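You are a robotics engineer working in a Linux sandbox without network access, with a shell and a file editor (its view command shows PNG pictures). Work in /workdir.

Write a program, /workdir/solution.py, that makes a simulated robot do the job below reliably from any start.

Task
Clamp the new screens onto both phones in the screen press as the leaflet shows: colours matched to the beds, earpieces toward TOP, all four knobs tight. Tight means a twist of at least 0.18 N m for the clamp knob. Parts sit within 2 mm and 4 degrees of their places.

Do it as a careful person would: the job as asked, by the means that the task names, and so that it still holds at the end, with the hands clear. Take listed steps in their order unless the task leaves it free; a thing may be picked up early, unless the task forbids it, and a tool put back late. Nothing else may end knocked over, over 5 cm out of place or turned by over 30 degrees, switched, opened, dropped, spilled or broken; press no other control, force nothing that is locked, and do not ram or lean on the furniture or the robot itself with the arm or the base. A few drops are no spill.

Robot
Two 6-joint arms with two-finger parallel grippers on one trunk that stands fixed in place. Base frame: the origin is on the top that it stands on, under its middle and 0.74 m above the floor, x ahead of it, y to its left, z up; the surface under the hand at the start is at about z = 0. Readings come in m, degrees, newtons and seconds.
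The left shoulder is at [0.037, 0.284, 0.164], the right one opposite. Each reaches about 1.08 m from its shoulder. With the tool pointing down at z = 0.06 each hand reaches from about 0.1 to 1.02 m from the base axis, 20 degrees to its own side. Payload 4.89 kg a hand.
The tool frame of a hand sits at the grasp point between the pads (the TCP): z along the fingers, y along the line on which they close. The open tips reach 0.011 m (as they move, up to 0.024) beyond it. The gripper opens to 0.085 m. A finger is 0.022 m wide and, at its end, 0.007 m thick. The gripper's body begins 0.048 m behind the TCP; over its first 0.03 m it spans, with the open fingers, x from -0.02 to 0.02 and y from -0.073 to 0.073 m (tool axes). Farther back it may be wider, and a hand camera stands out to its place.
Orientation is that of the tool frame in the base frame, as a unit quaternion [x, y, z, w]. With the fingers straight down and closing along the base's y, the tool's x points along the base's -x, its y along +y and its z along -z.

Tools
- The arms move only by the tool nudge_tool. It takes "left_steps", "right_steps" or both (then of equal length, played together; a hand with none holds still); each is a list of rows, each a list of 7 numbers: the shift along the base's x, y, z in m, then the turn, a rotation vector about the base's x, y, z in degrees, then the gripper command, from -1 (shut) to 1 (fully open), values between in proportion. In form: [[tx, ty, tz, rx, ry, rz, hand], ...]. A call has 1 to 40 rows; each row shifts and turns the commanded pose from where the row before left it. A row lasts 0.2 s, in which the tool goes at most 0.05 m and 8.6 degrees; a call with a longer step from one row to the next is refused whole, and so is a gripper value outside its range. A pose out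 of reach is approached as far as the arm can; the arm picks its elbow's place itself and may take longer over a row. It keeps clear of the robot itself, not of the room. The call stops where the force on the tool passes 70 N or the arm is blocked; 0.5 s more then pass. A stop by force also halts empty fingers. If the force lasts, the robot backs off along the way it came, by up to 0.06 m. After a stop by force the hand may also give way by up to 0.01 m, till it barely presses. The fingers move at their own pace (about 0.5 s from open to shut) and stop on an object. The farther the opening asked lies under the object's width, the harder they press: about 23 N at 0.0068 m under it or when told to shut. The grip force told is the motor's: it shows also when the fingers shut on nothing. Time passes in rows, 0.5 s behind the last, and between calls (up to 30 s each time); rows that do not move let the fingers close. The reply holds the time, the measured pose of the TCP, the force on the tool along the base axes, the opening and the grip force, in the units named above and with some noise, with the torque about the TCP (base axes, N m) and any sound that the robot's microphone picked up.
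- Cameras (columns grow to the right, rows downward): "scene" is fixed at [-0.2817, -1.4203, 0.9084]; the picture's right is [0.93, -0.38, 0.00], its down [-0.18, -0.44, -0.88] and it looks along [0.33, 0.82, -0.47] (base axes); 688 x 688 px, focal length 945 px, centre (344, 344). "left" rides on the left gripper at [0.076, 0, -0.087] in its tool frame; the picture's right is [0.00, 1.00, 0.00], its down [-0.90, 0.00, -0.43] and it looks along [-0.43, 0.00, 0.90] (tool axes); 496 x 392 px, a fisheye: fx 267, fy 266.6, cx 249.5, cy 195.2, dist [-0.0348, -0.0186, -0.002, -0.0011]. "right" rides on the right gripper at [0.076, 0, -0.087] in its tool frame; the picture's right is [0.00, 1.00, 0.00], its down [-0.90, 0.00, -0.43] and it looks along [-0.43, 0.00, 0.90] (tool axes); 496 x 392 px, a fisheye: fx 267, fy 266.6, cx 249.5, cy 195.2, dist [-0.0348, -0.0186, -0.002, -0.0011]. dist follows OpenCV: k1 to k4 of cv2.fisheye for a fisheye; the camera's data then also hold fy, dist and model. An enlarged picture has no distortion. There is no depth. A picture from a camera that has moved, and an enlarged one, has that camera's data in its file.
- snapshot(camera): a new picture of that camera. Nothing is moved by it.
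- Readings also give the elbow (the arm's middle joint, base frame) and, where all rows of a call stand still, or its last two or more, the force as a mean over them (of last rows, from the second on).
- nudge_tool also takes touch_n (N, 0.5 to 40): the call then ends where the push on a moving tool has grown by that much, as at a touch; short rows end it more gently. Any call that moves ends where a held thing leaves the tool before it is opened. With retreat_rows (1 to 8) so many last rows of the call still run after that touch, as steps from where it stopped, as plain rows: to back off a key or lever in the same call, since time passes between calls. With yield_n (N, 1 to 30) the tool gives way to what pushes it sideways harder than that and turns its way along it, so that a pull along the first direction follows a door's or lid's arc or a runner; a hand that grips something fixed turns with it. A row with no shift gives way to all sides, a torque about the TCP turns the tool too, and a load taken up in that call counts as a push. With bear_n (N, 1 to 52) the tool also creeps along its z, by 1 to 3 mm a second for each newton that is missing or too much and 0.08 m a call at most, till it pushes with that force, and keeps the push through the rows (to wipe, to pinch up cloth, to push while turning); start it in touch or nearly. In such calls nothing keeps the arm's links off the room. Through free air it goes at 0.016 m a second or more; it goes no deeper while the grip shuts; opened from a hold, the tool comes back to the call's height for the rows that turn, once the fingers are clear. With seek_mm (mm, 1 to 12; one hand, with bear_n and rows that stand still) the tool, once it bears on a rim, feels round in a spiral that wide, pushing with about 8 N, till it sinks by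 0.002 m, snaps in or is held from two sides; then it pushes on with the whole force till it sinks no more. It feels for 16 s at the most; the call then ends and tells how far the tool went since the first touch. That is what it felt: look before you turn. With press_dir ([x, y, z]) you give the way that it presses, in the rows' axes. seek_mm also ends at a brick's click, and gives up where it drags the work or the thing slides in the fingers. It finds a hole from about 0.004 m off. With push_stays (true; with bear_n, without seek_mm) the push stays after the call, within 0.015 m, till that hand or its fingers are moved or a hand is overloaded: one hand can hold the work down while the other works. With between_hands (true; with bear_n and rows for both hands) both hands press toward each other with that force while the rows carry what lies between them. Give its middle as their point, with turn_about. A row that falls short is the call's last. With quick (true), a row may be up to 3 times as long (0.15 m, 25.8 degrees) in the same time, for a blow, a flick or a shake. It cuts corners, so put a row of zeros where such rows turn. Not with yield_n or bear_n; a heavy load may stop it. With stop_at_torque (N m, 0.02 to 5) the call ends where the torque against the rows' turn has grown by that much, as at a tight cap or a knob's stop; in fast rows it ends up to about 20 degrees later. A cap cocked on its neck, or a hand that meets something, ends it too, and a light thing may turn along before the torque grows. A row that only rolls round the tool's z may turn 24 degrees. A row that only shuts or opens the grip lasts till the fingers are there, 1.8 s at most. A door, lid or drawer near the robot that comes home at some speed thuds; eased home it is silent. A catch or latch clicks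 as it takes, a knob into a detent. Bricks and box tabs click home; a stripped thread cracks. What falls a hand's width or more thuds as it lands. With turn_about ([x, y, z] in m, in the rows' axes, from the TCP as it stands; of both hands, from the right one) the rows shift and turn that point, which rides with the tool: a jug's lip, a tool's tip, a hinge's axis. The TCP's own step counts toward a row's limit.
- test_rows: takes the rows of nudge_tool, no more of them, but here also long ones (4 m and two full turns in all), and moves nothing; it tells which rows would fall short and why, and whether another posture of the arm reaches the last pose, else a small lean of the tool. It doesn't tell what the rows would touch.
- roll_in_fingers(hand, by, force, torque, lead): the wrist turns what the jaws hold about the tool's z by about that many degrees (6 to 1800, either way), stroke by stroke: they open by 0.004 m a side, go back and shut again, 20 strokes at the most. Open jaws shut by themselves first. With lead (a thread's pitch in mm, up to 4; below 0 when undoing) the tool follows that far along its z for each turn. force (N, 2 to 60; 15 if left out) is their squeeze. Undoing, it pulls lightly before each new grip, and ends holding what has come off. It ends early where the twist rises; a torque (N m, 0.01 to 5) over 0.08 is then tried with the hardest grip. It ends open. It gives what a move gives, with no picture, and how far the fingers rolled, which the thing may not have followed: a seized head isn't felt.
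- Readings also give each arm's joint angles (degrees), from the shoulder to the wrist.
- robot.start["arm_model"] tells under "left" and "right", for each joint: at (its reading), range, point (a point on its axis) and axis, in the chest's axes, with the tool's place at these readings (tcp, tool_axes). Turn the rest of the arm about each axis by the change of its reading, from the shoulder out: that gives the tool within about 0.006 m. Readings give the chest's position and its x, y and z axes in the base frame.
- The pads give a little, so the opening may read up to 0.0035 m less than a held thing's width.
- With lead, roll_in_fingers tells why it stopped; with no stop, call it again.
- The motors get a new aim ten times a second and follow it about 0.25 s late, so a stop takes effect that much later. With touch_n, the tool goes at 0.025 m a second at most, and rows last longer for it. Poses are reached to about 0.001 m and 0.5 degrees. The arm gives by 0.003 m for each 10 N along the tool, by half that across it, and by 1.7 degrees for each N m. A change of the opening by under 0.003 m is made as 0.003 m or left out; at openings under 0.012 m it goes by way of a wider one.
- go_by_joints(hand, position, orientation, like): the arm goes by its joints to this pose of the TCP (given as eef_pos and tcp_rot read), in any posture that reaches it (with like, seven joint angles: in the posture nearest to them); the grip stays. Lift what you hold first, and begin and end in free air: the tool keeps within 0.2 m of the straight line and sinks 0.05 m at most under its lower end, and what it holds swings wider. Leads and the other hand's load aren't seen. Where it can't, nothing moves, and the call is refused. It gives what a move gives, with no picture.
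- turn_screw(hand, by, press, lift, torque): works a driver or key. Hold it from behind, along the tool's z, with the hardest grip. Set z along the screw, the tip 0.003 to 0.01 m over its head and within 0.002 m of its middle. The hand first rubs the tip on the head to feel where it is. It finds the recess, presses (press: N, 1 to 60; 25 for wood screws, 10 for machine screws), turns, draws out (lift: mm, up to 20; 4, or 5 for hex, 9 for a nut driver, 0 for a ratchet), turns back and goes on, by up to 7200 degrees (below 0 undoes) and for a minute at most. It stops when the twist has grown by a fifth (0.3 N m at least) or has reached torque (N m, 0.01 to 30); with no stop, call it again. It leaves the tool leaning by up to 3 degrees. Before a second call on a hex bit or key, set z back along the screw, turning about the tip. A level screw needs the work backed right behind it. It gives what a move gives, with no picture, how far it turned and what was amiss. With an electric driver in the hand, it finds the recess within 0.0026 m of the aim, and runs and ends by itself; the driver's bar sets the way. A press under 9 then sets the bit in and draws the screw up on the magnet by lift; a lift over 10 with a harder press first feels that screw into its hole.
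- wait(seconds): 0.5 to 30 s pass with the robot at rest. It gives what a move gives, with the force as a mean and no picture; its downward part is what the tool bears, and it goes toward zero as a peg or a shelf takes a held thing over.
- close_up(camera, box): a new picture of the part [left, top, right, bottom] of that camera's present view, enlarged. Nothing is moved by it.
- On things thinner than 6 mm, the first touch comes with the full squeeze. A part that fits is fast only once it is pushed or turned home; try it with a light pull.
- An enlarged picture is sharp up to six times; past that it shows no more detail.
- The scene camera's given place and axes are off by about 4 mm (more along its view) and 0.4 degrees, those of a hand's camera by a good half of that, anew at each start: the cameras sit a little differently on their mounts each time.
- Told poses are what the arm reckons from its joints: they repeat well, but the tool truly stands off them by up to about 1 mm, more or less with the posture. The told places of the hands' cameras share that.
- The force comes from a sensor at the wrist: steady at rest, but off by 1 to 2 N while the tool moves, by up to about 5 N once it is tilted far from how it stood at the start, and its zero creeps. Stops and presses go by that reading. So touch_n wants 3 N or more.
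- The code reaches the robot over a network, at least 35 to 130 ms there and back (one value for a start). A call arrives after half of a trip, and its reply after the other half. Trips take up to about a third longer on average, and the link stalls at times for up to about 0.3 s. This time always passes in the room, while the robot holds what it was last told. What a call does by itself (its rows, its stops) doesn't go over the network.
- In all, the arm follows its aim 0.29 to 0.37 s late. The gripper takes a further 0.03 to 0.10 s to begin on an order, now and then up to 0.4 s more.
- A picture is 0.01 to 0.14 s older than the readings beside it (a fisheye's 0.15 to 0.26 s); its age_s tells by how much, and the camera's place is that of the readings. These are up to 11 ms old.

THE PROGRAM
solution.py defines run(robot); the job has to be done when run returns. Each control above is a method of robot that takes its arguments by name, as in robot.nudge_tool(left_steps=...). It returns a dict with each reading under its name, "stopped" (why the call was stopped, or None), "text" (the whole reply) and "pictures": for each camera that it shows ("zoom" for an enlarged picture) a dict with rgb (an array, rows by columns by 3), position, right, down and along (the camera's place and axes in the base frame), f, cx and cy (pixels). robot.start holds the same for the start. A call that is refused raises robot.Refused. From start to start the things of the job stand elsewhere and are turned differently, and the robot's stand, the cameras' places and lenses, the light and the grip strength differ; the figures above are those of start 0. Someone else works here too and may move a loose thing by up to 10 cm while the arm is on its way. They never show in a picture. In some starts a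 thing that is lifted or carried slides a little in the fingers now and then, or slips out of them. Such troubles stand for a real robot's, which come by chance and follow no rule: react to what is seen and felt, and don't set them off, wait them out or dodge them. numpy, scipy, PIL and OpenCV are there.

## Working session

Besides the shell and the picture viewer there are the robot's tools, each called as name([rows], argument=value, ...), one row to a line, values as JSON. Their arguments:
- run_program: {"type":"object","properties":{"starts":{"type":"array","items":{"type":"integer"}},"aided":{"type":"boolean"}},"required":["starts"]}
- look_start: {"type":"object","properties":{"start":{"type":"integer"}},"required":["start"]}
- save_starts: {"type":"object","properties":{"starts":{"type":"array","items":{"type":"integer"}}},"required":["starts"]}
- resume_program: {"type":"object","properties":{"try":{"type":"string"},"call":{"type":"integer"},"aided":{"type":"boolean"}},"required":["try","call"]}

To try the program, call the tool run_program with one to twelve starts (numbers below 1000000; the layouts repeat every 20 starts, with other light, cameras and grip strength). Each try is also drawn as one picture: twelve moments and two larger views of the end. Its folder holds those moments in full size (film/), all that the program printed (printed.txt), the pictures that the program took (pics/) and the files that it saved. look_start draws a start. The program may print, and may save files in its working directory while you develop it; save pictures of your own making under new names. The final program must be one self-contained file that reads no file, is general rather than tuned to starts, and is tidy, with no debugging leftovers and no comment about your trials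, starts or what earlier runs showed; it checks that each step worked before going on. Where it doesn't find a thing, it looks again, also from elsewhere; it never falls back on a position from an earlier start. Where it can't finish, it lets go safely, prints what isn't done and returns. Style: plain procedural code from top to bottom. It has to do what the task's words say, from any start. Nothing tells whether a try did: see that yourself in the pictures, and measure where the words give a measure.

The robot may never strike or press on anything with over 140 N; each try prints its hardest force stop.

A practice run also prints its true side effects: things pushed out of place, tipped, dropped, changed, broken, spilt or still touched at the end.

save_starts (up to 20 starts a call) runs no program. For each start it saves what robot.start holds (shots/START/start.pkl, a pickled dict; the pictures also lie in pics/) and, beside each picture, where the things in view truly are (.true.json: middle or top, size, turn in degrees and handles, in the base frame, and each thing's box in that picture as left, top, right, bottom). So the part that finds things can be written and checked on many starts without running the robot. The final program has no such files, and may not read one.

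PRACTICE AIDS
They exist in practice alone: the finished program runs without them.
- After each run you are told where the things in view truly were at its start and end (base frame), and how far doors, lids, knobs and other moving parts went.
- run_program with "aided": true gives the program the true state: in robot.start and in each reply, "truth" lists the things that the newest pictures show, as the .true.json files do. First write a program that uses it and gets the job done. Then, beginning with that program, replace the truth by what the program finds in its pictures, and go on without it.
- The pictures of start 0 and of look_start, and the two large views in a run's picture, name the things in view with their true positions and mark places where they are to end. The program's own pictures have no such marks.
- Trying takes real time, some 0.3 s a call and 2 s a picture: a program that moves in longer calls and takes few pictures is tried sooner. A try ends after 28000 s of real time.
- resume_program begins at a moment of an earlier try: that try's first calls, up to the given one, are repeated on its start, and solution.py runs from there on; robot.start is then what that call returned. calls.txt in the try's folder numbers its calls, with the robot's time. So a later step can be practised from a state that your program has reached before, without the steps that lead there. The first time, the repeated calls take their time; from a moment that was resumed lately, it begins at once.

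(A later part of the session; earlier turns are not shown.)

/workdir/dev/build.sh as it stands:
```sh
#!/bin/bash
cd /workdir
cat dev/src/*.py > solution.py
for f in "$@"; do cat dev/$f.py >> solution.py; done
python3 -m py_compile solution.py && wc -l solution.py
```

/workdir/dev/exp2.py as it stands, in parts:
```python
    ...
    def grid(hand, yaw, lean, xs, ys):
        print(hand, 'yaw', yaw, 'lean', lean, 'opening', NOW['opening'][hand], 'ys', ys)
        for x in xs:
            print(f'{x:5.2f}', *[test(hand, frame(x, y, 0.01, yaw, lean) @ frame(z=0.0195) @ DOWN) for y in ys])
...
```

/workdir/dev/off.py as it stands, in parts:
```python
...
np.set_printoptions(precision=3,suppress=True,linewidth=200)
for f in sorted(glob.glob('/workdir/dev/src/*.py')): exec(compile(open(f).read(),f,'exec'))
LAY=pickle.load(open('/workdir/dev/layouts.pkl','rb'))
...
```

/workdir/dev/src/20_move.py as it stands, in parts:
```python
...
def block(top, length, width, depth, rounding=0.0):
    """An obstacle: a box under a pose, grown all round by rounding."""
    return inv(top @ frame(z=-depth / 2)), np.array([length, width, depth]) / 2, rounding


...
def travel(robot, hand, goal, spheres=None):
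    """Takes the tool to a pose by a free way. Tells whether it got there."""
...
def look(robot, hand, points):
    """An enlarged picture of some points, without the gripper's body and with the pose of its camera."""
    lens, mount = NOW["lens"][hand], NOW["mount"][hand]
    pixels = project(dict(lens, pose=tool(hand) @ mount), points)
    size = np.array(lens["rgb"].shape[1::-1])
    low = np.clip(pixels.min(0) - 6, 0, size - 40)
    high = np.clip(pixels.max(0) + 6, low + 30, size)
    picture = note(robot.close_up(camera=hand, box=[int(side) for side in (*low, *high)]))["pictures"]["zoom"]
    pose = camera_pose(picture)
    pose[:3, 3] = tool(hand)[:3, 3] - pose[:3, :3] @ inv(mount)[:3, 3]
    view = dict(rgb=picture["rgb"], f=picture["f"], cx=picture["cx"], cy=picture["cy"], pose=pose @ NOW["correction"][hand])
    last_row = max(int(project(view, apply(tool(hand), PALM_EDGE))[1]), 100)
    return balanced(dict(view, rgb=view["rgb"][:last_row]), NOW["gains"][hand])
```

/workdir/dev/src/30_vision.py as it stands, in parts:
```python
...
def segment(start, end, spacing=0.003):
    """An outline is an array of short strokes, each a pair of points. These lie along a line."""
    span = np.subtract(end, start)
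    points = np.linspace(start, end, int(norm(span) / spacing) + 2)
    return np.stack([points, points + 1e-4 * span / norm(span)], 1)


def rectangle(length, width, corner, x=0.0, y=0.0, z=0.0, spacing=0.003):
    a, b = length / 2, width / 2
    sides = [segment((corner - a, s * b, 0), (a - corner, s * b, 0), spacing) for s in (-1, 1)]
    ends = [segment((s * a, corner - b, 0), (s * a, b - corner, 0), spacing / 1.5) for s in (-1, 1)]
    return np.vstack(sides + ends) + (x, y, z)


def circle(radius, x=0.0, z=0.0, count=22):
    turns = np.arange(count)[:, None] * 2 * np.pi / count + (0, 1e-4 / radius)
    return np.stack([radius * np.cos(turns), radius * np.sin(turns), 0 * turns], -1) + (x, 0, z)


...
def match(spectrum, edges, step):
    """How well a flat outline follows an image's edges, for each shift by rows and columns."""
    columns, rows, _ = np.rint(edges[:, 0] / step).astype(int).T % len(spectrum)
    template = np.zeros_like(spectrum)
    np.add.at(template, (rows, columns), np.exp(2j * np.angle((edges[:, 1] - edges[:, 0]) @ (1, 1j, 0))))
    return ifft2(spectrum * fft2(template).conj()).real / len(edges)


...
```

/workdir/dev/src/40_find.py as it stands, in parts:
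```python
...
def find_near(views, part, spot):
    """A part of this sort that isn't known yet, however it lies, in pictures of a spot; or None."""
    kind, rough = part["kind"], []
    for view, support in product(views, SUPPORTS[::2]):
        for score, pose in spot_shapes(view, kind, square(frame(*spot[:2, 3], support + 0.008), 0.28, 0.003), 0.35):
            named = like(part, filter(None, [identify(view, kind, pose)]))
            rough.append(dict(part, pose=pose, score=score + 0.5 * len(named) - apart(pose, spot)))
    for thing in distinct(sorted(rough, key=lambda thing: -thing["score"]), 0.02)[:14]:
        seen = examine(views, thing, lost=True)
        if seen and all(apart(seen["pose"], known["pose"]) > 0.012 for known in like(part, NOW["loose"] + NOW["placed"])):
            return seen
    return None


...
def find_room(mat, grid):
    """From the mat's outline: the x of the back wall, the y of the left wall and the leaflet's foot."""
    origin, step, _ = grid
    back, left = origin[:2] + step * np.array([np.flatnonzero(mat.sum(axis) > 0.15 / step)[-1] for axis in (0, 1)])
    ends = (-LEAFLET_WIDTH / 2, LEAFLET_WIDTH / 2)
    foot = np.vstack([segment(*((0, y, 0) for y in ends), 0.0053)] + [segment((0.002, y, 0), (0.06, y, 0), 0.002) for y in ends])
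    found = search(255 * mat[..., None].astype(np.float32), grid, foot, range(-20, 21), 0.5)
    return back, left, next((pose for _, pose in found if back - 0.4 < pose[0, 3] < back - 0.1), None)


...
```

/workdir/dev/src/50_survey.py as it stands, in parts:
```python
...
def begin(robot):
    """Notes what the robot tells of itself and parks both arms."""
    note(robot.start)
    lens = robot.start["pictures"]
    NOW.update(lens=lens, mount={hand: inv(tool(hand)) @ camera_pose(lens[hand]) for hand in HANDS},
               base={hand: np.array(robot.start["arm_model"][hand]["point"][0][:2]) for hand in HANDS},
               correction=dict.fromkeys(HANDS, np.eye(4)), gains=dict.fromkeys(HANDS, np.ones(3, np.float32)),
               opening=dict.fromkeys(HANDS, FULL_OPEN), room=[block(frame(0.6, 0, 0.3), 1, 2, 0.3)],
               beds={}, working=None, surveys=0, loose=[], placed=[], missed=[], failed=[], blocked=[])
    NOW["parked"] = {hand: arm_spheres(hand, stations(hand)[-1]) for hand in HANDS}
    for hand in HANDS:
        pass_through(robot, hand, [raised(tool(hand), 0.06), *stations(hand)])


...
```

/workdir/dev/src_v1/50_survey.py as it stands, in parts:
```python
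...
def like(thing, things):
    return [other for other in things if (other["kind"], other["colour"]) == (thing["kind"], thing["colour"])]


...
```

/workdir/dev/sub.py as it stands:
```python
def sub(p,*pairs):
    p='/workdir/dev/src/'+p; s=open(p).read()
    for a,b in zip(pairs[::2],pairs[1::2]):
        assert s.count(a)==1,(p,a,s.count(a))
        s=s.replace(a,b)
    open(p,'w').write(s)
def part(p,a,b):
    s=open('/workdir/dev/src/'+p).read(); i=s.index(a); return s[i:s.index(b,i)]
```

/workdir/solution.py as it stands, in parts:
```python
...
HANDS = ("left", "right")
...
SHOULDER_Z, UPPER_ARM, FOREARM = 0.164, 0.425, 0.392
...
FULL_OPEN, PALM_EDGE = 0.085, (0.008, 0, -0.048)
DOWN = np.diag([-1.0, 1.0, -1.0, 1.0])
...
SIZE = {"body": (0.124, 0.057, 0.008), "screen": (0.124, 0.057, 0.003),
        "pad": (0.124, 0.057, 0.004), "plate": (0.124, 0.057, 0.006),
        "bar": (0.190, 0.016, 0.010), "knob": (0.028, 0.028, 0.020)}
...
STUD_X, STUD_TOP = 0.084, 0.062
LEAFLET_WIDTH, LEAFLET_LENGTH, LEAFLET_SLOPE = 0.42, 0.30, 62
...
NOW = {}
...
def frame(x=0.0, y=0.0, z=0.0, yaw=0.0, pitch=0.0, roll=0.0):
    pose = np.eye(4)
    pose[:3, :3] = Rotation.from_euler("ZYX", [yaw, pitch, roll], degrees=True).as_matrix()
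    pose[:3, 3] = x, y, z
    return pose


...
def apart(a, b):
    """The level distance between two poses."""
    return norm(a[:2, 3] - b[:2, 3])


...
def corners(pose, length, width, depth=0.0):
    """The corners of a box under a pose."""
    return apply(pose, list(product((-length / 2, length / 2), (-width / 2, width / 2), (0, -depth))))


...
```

```bash
cd /workdir && cat dev/dbg.py dev/sub.py dev/c.sh; echo ----; cat dev/meas.py | head -60; echo ----; cat dev/drop.py | head -60
```

```text
# ---- development hooks
import pickle as _pickle, time as _time, traceback as _tb, warnings as _w; _w.simplefilter("ignore")
_LOG = []; _F = open('dbg.txt', 'w'); _T0 = _time.process_time()
def _show(p):
    if p is None: return None
    return '[' + ' '.join(f'{v:.1f}' for v in [*(p[:3, 3] * 1000), *angles(p)]) + ']'
def _say(*a):
    print(f"{NOW.get('_clock', 0):6.1f} #{NOW.get('_calls', 0)}", *a, file=_F, flush=True)
def _wrap(name, after):
    f = globals()[name]
    def g(*a, **k):
        r = f(*a, **k); after(r, *a, **k); return r
    globals()[name] = g
class _Robot:
    def __init__(s, r): s.r = r; s.start = r.start; s.Refused = r.Refused
    def __getattr__(s, n):
        def g(**k):
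            r = getattr(s.r, n)(**k)
            NOW['_calls'] = NOW.get('_calls', 0) + 1
            if 'clock' in r: NOW['_clock'] = r['clock']
            if 'truth' in r: NOW['_truth'] = r['truth']
            if n == 'test_rows':
                NOW['_tests'] = NOW.get('_tests', 0) + 1
                if 'every row is in reach' not in r['text']: _say('   test:', r['text'][:170].replace('\n', ' | '))
            elif n in ('nudge_tool', 'roll_in_fingers', 'wait'):
                extra = [''.join(l + '\n' for l in r['text'].split('chest axes')[-1].split('\n')[1:] if not l.startswith('head pan'))]
                o = {a: b for a, b in k.items() if 'steps' not in a}
                if (extra and extra[0].strip()) or o:
                    h = 'left' if 'left_steps' in k or k.get('hand') == 'left' else 'right'
                    _say('   ', n, o, r[h + '_eef_pos'], r[h + '_grip_width'], r[h + '_ft_force'], (extra or [''])[0].replace('\n', ' | ').replace("the force on the tool changed by as much as was asked; the commanded pose now lies on the row's line, as far along as the tool got", 'touch')[:300])
            return r
        return g
def _looked(v, robot, hand, points):
    _LOG.append(dict(v, rgb=cv2.imencode('.jpg', v['rgb'].astype(np.uint8), [1, 95])[1].tobytes(), hand=hand, tool=tool(hand), points=points, tag=[f.name for f in _tb.extract_stack()[:-2] if f.name not in ('look_at', '<listcomp>')][-1], truth=NOW.get('_truth')))
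_wrap('look', _looked)
_wrap('adjust', lambda r, *a: NOW.setdefault('_shares', []).append((int(r[1] - r[2]), round(float(r[1] / (r[1] + r[2])), 2))))
def _sh():
    s = NOW.pop('_shares', [])
    return s and (s[0], max(s))
_wrap('sight', lambda r, robot, hand, thing, g: _say(f' sight v{len(_LOG)-1}', r and (_show(r['pose']), 'rel', _show(inv(thing['pose']) @ r['pose'])), _sh()))
_wrap('measure_grip', lambda r, *a: _say(f' grip v{len(_LOG)-1}', 'UNSEEN' if r is None else _show(inv(NOW['grip']) @ r), _sh()))
_wrap('plan_shift', lambda r, robot, thing, *a: _say('CHOOSE', thing['kind'], thing['colour'], _show(thing['pose']), r and (r[0], _show(r[1] @ DOWN), _show(r[2])), 'cpu', round(_time.process_time() - _T0)))
_wrap('travel', lambda r, robot, hand, goal, *a: r or _say(' travel failed', hand, _show(goal @ DOWN), 'at', _show(tool(hand) @ DOWN)))
_wrap('settle', lambda r, robot, hand, goal: r or _say(' settle failed', _show(inv(goal) @ tool(hand))))
_wrap('pick', lambda r, robot, hand, *a: _say(' pick', r, NOW[hand + '_grip_width']))
_wrap('lower', lambda r, robot, hand, kind, place: _say(' lower', r, ((tool(hand) @ NOW['grip'] - place)[:3, 3] * 1000).round(1), round(gap(tool(hand) @ NOW['grip'], place)[1], 2)))
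_wrap('put', lambda r, robot, hand, *a: r or _say(' PUT FAILED', holding(hand), _show(tool(hand) @ NOW['grip'])))
_wrap('bring', lambda r, *a: _say('DONE'))
_wrap('find_near', lambda r, views, part, spot: _say(f'NEAR v{len(_LOG)-1}', len(views), part['kind'], _show(spot), '->', r and _show(r['pose']), len(NOW.get('_shares', [])), _sh()))
_wrap('list_loose', lambda r, *a: _say(f'LOOSE v{len(_LOG)-1}', ' '.join(f"{t['kind']}({t['pose'][0,3]:.3f},{t['pose'][1,3]:.3f},v{t.get('votes', 0):.1f})" for t in NOW['loose'])))
_wrap('find_room', lambda r, *a: _say('ROOM', round(r[0], 3), round(r[1], 3), _show(r[2])))
_wrap('calibrate', lambda r, robot, hand, rough: _say(f'CALIB v{len(_LOG)-1}', hand, r, _show(NOW['beds'].get(hand)), _show(NOW['correction'][hand]), NOW.get('white_side'), _sh()))
import copy as _copy
_STATES = {}
_br = bring
def bring(robot, part):
    _STATES[NOW.get('_calls', 0)] = _copy.deepcopy({k: v for k, v in NOW.items() if k not in ('lens', 'mat', '_truth')})
    _br(robot, part)
_run = run
def run(robot):
    try:
        _run(_Robot(robot))
    finally:
        _say('END tests', NOW.get('_tests'), 'cpu', round(_time.process_time() - _T0))
        _pickle.dump((_LOG, dict(NOW, _states=_STATES)), open('log.pkl', 'wb'))
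_wrap('shove', lambda r, robot, thing: _say(' SHOVE', _show(tool(NOW['working']) @ DOWN)))
def sub(p,*pairs):
    p='/workdir/dev/src/'+p; s=open(p).read()
    for a,b in zip(pairs[::2],pairs[1::2]):
        assert s.count(a)==1,(p,a,s.count(a))
        s=s.replace(a,b)
    open(p,'w').write(s)
def part(p,a,b):
    s=open('/workdir/dev/src/'+p).read(); i=s.index(a); return s[i:s.index(b,i)]
#!/bin/bash
for d in "$@"; do echo $(basename $d) $(awk '/CHOOSE/{printf " %s", substr($4,1,2)} /touch_n.: 4.*stopped/{printf "t"} / lower False/{printf "x"} / lower True/{printf "."} /DROPPED/{printf "D"} /left the tool/{printf "S"} /pick False/{printf "p"} /SHOVE/{printf "V"} /NEAR.*None/{printf "n"} /LOOSE/{printf "U"} /CALIB.*False/{printf "C"} /settle failed/{printf "s"} /PUT FAILED True/{printf "F"} /DONE/{printf "|"}' $d/dbg.txt); done
----

_job = _run
def _run(robot):
    _job(robot)
    if len(NOW['placed']) < 14: return
    for knob in NOW['placed'][-4:]:
        hand = grip_knob(robot, knob['goal'])
        out = [NOW[hand + '_ft_torque'][2]]
        for i in range(10):
            move(robot, hand, [tool(hand) @ frame(yaw=2)])
            out.append(NOW[hand + '_ft_torque'][2])
        _say('TORQUE', NOW[hand + '_grip_force'], np.round(np.array(out) - out[0], 3).tolist())
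        let_go(robot, hand)
    rise(robot, NOW['working'])
----

_DROP = dict(body=.2, screen=.3, pad=.2, plate=.2, bar=.4, knob=.35)
_RNG = []
_put0, _move0 = put, move
def put(robot, hand, thing, place):
    if not _RNG: _RNG.append(np.random.default_rng(int(1e4 * robot.start['pictures']['scene']['f']) % 100000))
    NOW['_drop'] = _RNG[0].random() < _DROP[thing['kind']] and on_press(place)
    r = _put0(robot, hand, thing, place); NOW['_drop'] = False
    return r
def move(robot, hand, path, **o):
    if NOW.get('_drop') and len(path) > 3 and not o:
        NOW['_drop'] = False
        k = int(_RNG[0].random() ** 1.5 * (len(path) - 2))
        path = path[:k + 3][-40:] if k < 37 else path[:40]
        rows = rows_for(hand, path)
        for r in rows[-3:]: r[6] = 2 * (NOW['span'] + 0.008) / FULL_OPEN - 1
        note(robot.nudge_tool(**{hand + '_steps': rows}))
        _move0(robot, hand, [tool(hand)] * 2)
        _say(' DROPPED', k, _show(tool(hand) @ NOW['grip']))
        return False
    return _move0(robot, hand, path, **o)
```

```bash
cd /workdir && cp -r dev/src dev/src_v3 && cat > /tmp/e1.py <<'EOF'
import sys,re; sys.path.insert(0,'/workdir/dev')
from sub import *
import glob
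# renames
for p in glob.glob('/workdir/dev/src/*.py'):
    s=open(p).read()
    s=re.sub(r'(?<![\w"])span\(', 'held_width(', s)
    s=re.sub(r'(?<![\w"])grip\(', 'grasp(', s)
    s=re.sub(r'(?<![\w".])roll\(', 'turn_knob(', s)
    s=re.sub(r'(?<![\w"])shift\(', 'transfer(', s)
    s=s.replace('plan_shift','plan_transfer')
    open(p,'w').write(s)
for p in glob.glob('/workdir/dev/*.py'):
    s=open(p).read()
    if 'plan_shift' in s: open(p,'w').write(s.replace('plan_shift','plan_transfer'))
EOF
python3 /tmp/e1.py; awk 'length>120{print FILENAME": "FNR": "$0}' dev/src/*.py; python3 -m pyflakes --version; python3 -m pylint --version; diff -r dev/src dev/src_v3 | grep '^<'
```

```text
dev/src/20_move.py: 109:     lift = np.arctan2(joint[2], joint[0]) + np.arccos((span ** 2 + UPPER_ARM ** 2 - FOREARM ** 2) / (2 * span * UPPER_ARM))
dev/src/20_move.py: 120:     return np.interp(opening, (0.016, 0.028, 0.04, 0.057, 0.066, 0.085), (0.0241, 0.0236, 0.0226, 0.0195, 0.0174, 0.011))
dev/src/20_move.py: 127:     finger = [(x, y + 0.0035, tip - back, 0.0035) for x in (-0.0075, 0, 0.0075) for back in (0.0035, 0.011, 0.019, 0.026)]
dev/src/20_move.py: 261:     view = dict(rgb=picture["rgb"], f=picture["f"], cx=picture["cx"], cy=picture["cy"], pose=pose @ NOW["correction"][hand])
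dev/src/30_vision.py: 35:         return np.vstack([rectangle(0.1896, 0.0156, 0.001, spacing=0.004), circle(0.004, -STUD_X), circle(0.004, STUD_X)])
dev/src/30_vision.py: 146:             scores += match(spectrum, eye + rays * (level - eye[2]) / rays[..., 2:] - grid[0], step) * np.sqrt(len(rays))
dev/src/40_find.py: 118:         thing["votes"] = sum(seen["score"] ** 4 for seen in like(thing, sightings) if apart(seen["pose"], thing["pose"]) < 0.015)
dev/src/40_find.py: 163:         if seen and all(apart(seen["pose"], known["pose"]) > 0.012 for known in like(part, NOW["loose"] + NOW["placed"])):
dev/src/40_find.py: 190:     foot = np.vstack([segment(*((0, y, 0) for y in ends), 0.0053)] + [segment((0.002, y, 0), (0.06, y, 0), 0.002) for y in ends])
dev/src/50_survey.py: 88:     spots = [frame(z=0.24), frame(z=0.12, yaw=-150), frame(z=0.12, yaw=-75), frame(z=0.12, yaw=75), frame(z=0.12, yaw=150),
dev/src/50_survey.py: 90:     views = [look(robot, hand, corners(rough, 0.135, 0.16)) for spot in spots if travel(robot, hand, middle @ spot @ DOWN)]
dev/src/60_job.py: 30:         tip = frame(offset / 1000 - corner * np.sign(lean), 0, 0.011 * abs(np.sin(np.radians(lean))) - depth, pitch=lean)
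dev/src/60_job.py: 50:         spots = [frame(x, y, 0.012, heading + turn) for x in np.arange(0.15, 0.55, 0.025) for y in np.arange(-0.4, 0.55, 0.025)]
dev/src/60_job.py: 443:         missing = [kind for kind in SIZE if sum(part["kind"] == kind for part in NOW["placed"]) < (4 if kind == "knob" else 2)]
dev/src/60_job.py: 444:         print(f"Not done: {reason}. The knobs are not tight. Still to be put in place: {', '.join(missing) or 'nothing'}.")
< def held_width(kind, grip):
<     return np.vstack([hand_spheres(held_width(kind, grip)), placed_spheres(grip, spheres)])
<     return hand_spheres(held_width(kind, inv(hold)) + PLAY)
<                         hand_spheres(held_width(kind, inv(hold))), blocks, margin - 0.001))
<             set_opening(robot, hand, held_width(thing["kind"], inv(hold)) + PLAY)
< def plan_transfer(robot, thing, goal):
< def grasp(robot, hand, gripped):
<     NOW["span"] = held_width(thing["kind"], inv(hold))
<     if not (fetch and travel(robot, hand, fetch[0]) and in_reach(robot, hand, fetch) and grasp(robot, hand, gripped)):
< def transfer(robot, thing, goal):
<     choice = plan_transfer(robot, thing, goal)
<             seen, spot = transfer(robot, thing, part["goal"])
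<             if grasp(robot, hand, gripped):
< def turn_knob(robot, hand, angle, squeeze, torque):
<             if turn_knob(robot, hand, 900, 15, 0.08):
<                 firm[number] += turn_knob(robot, hand, 180, 60, TORQUE)
python3.13: No module named pyflakes
python3.13: No module named pylint
```

```bash
cd /workdir && cat > /tmp/e2.py <<'EOF'
import sys,re; sys.path.insert(0,'/workdir/dev')
from sub import *
sub('20_move.py',
'''    lift = np.arctan2(joint[2], joint[0]) + np.arccos((span ** 2 + UPPER_ARM ** 2 - FOREARM ** 2) / (2 * span * UPPER_ARM))
''','''    bend = np.arccos((span ** 2 + UPPER_ARM ** 2 - FOREARM ** 2) / (2 * span * UPPER_ARM))
    lift = np.arctan2(joint[2], joint[0]) + bend
''',
'''    return np.interp(opening, (0.016, 0.028, 0.04, 0.057, 0.066, 0.085), (0.0241, 0.0236, 0.0226, 0.0195, 0.0174, 0.011))
''','''    return np.interp(1000 * opening, (16, 28, 40, 57, 66, 85), (24.1, 23.6, 22.6, 19.5, 17.4, 11)) / 1000
''',
'''    finger = [(x, y + 0.0035, tip - back, 0.0035) for x in (-0.0075, 0, 0.0075) for back in (0.0035, 0.011, 0.019, 0.026)]
''','''    finger = [(x, y + 0.0035, tip - back, 0.0035)
              for x in (-0.0075, 0, 0.0075) for back in (0.0035, 0.011, 0.019, 0.026)]
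''',
'''    view = dict(rgb=picture["rgb"], f=picture["f"], cx=picture["cx"], cy=picture["cy"], pose=pose @ NOW["correction"][hand])
''','''    view = dict(f=picture["f"], cx=picture["cx"], cy=picture["cy"], pose=pose @ NOW["correction"][hand])
''',
'''rgb=view["rgb"][:last_row]''','''rgb=picture["rgb"][:last_row]''')
sub('30_vision.py',
'''        return np.vstack([rectangle(0.1896, 0.0156, 0.001, spacing=0.004), circle(0.004, -STUD_X), circle(0.004, STUD_X)])
''','''        holes = [circle(0.004, x) for x in (-STUD_X, STUD_X)]
        return np.vstack([rectangle(0.1896, 0.0156, 0.001, spacing=0.004), *holes])
''',
'''            scores += match(spectrum, eye + rays * (level - eye[2]) / rays[..., 2:] - grid[0], step) * np.sqrt(len(rays))
''','''            flat = eye + rays * (level - eye[2]) / rays[..., 2:]
            scores += match(spectrum, flat - grid[0], step) * np.sqrt(len(flat))
''')
sub('40_find.py',
'''        thing["votes"] = sum(seen["score"] ** 4 for seen in like(thing, sightings) if apart(seen["pose"], thing["pose"]) < 0.015)
''','''        same = [seen for seen in like(thing, sightings) if apart(seen["pose"], thing["pose"]) < 0.015]
        thing["votes"] = sum(seen["score"] ** 4 for seen in same)
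''',
'''    kind, rough = part["kind"], []
''','''    kind, known, rough = part["kind"], like(part, NOW["loose"] + NOW["placed"]), []
''',
'''        if seen and all(apart(seen["pose"], known["pose"]) > 0.012 for known in like(part, NOW["loose"] + NOW["placed"])):
''','''        if seen and all(apart(seen["pose"], other["pose"]) > 0.012 for other in known):
''',
'''    back, left = origin[:2] + step * np.array([np.flatnonzero(mat.sum(axis) > 0.15 / step)[-1] for axis in (0, 1)])
    ends = (-LEAFLET_WIDTH / 2, LEAFLET_WIDTH / 2)
    foot = np.vstack([segment(*((0, y, 0) for y in ends), 0.0053)] + [segment((0.002, y, 0), (0.06, y, 0), 0.002) for y in ends])
''','''    last_cells = [np.flatnonzero(mat.sum(axis) > 0.15 / step).max(initial=0) for axis in (0, 1)]
    back, left = origin[:2] + step * np.array(last_cells)
    half = LEAFLET_WIDTH / 2
    foot = np.vstack([segment((0, -half, 0), (0, half, 0), 0.0053)]
                     + [segment((0.002, y, 0), (0.06, y, 0), 0.002) for y in (-half, half)])
''')
sub('50_survey.py',
'''    spots = [frame(z=0.24), frame(z=0.12, yaw=-150), frame(z=0.12, yaw=-75), frame(z=0.12, yaw=75), frame(z=0.12, yaw=150),
             frame(0, 0.06, 0.14), frame(0, -0.06, 0.14), frame(0.06, 0, 0.14), frame(0.05, 0, 0.13, pitch=25)]
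    views = [look(robot, hand, corners(rough, 0.135, 0.16)) for spot in spots if travel(robot, hand, middle @ spot @ DOWN)]
''','''    spots = [frame(z=0.24), *(frame(z=0.12, yaw=yaw) for yaw in (-150, -75, 75, 150)),
             frame(0, 0.06, 0.14), frame(0, -0.06, 0.14), frame(0.06, 0, 0.14), frame(0.05, 0, 0.13, pitch=25)]
    views = [look(robot, hand, corners(rough, 0.135, 0.16))
             for spot in spots if travel(robot, hand, middle @ spot @ DOWN)]
''',
'''               opening=dict.fromkeys(HANDS, FULL_OPEN), room=[block(frame(0.6, 0, 0.3), 1, 2, 0.3)],
''','''               opening=dict.fromkeys(HANDS, FULL_OPEN), span=FULL_OPEN, room=[block(frame(0.6, 0, 0.3), 1, 2, 0.3)],
''')
sub('60_job.py',
'''        tip = frame(offset / 1000 - corner * np.sign(lean), 0, 0.011 * abs(np.sin(np.radians(lean))) - depth, pitch=lean)
''','''        raise_by = 0.011 * abs(np.sin(np.radians(lean)))
        tip = frame(offset / 1000 - corner * np.sign(lean), 0, raise_by - depth, pitch=lean)
''',
'''        spots = [frame(x, y, 0.012, heading + turn) for x in np.arange(0.15, 0.55, 0.025) for y in np.arange(-0.4, 0.55, 0.025)]
''','''        spots = [frame(x, y, 0.012, heading + turn)
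                 for x in np.arange(0.15, 0.55, 0.025) for y in np.arange(-0.4, 0.55, 0.025)]
''',
'''        missing = [kind for kind in SIZE if sum(part["kind"] == kind for part in NOW["placed"]) < (4 if kind == "knob" else 2)]
        print(f"Not done: {reason}. The knobs are not tight. Still to be put in place: {', '.join(missing) or 'nothing'}.")
''','''        placed = [part["kind"] for part in NOW["placed"]]
        missing = [kind for kind in SIZE if placed.count(kind) < (4 if kind == "knob" else 2)]
        print(f"Not done: {reason}. The knobs are not tight. Still to be placed: {', '.join(missing) or 'nothing'}.")
''')
EOF
python3 /tmp/e2.py; awk 'length>120{print FILENAME": "FNR": "$0}' dev/src/*.py; dev/build.sh; cat > dev/lint.py <<'EOF'
import ast,symtable,builtins
src=open('/workdir/solution.py').read()
t=symtable.symtable(src,'s','exec'); G={s.get_name() for s in t.get_symbols()}
used=set()
def walk(tb):
    for s in tb.get_symbols():
        n=s.get_name()
        if tb is not t:
            if s.is_local() and n in G and not n.startswith('.'): print('shadow',tb.get_name(),n)
            if s.is_local() and hasattr(builtins,n) and n!='_': print('builtin shadow',tb.get_name(),n)
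            if s.is_global() and n not in G and not hasattr(builtins,n): print('undefined',tb.get_name(),n)
    for c in tb.get_children(): walk(c)
walk(t)
tree=ast.parse(src)
loads={n.id for n in ast.walk(tree) if isinstance(n,ast.Name) and isinstance(n.ctx,ast.Load)}
top=set()
for n in tree.body:
    if isinstance(n,ast.FunctionDef): top.add(n.name)
    elif isinstance(n,ast.Assign):
        top|={m.id for t_ in n.targets for m in ast.walk(t_) if isinstance(m,ast.Name)}
    elif isinstance(n,(ast.Import,ast.ImportFrom)): top|={(a.asname or a.name) for a in n.names}
print('unused globals',top-loads)
for f in tree.body:
    if isinstance(f,ast.FunctionDef):
        l={n.id for n in ast.walk(f) if isinstance(n,ast.Name) and isinstance(n.ctx,ast.Load)}
        s={n.id for n in ast.walk(f) if isinstance(n,ast.Name) and isinstance(n.ctx,ast.Store)}|{a.arg for a in f.args.args}
        if s-l-{'_'}: print('unused local',f.name,s-l-{'_'})
EOF
python3 dev/lint.py
```

```text
1420 solution.py
unused globals {'run'}
```

```bash
cd /workdir && sed -i 's/; _w.simplefilter("ignore")//' dev/dbg.py && head -5 dev/dbg.py && dev/build.sh dbg
```

```text
# ---- development hooks
import pickle as _pickle, time as _time, traceback as _tb, warnings as _w
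_LOG = []; _F = open('dbg.txt', 'w'); _T0 = _time.process_time()
1488 solution.py
```

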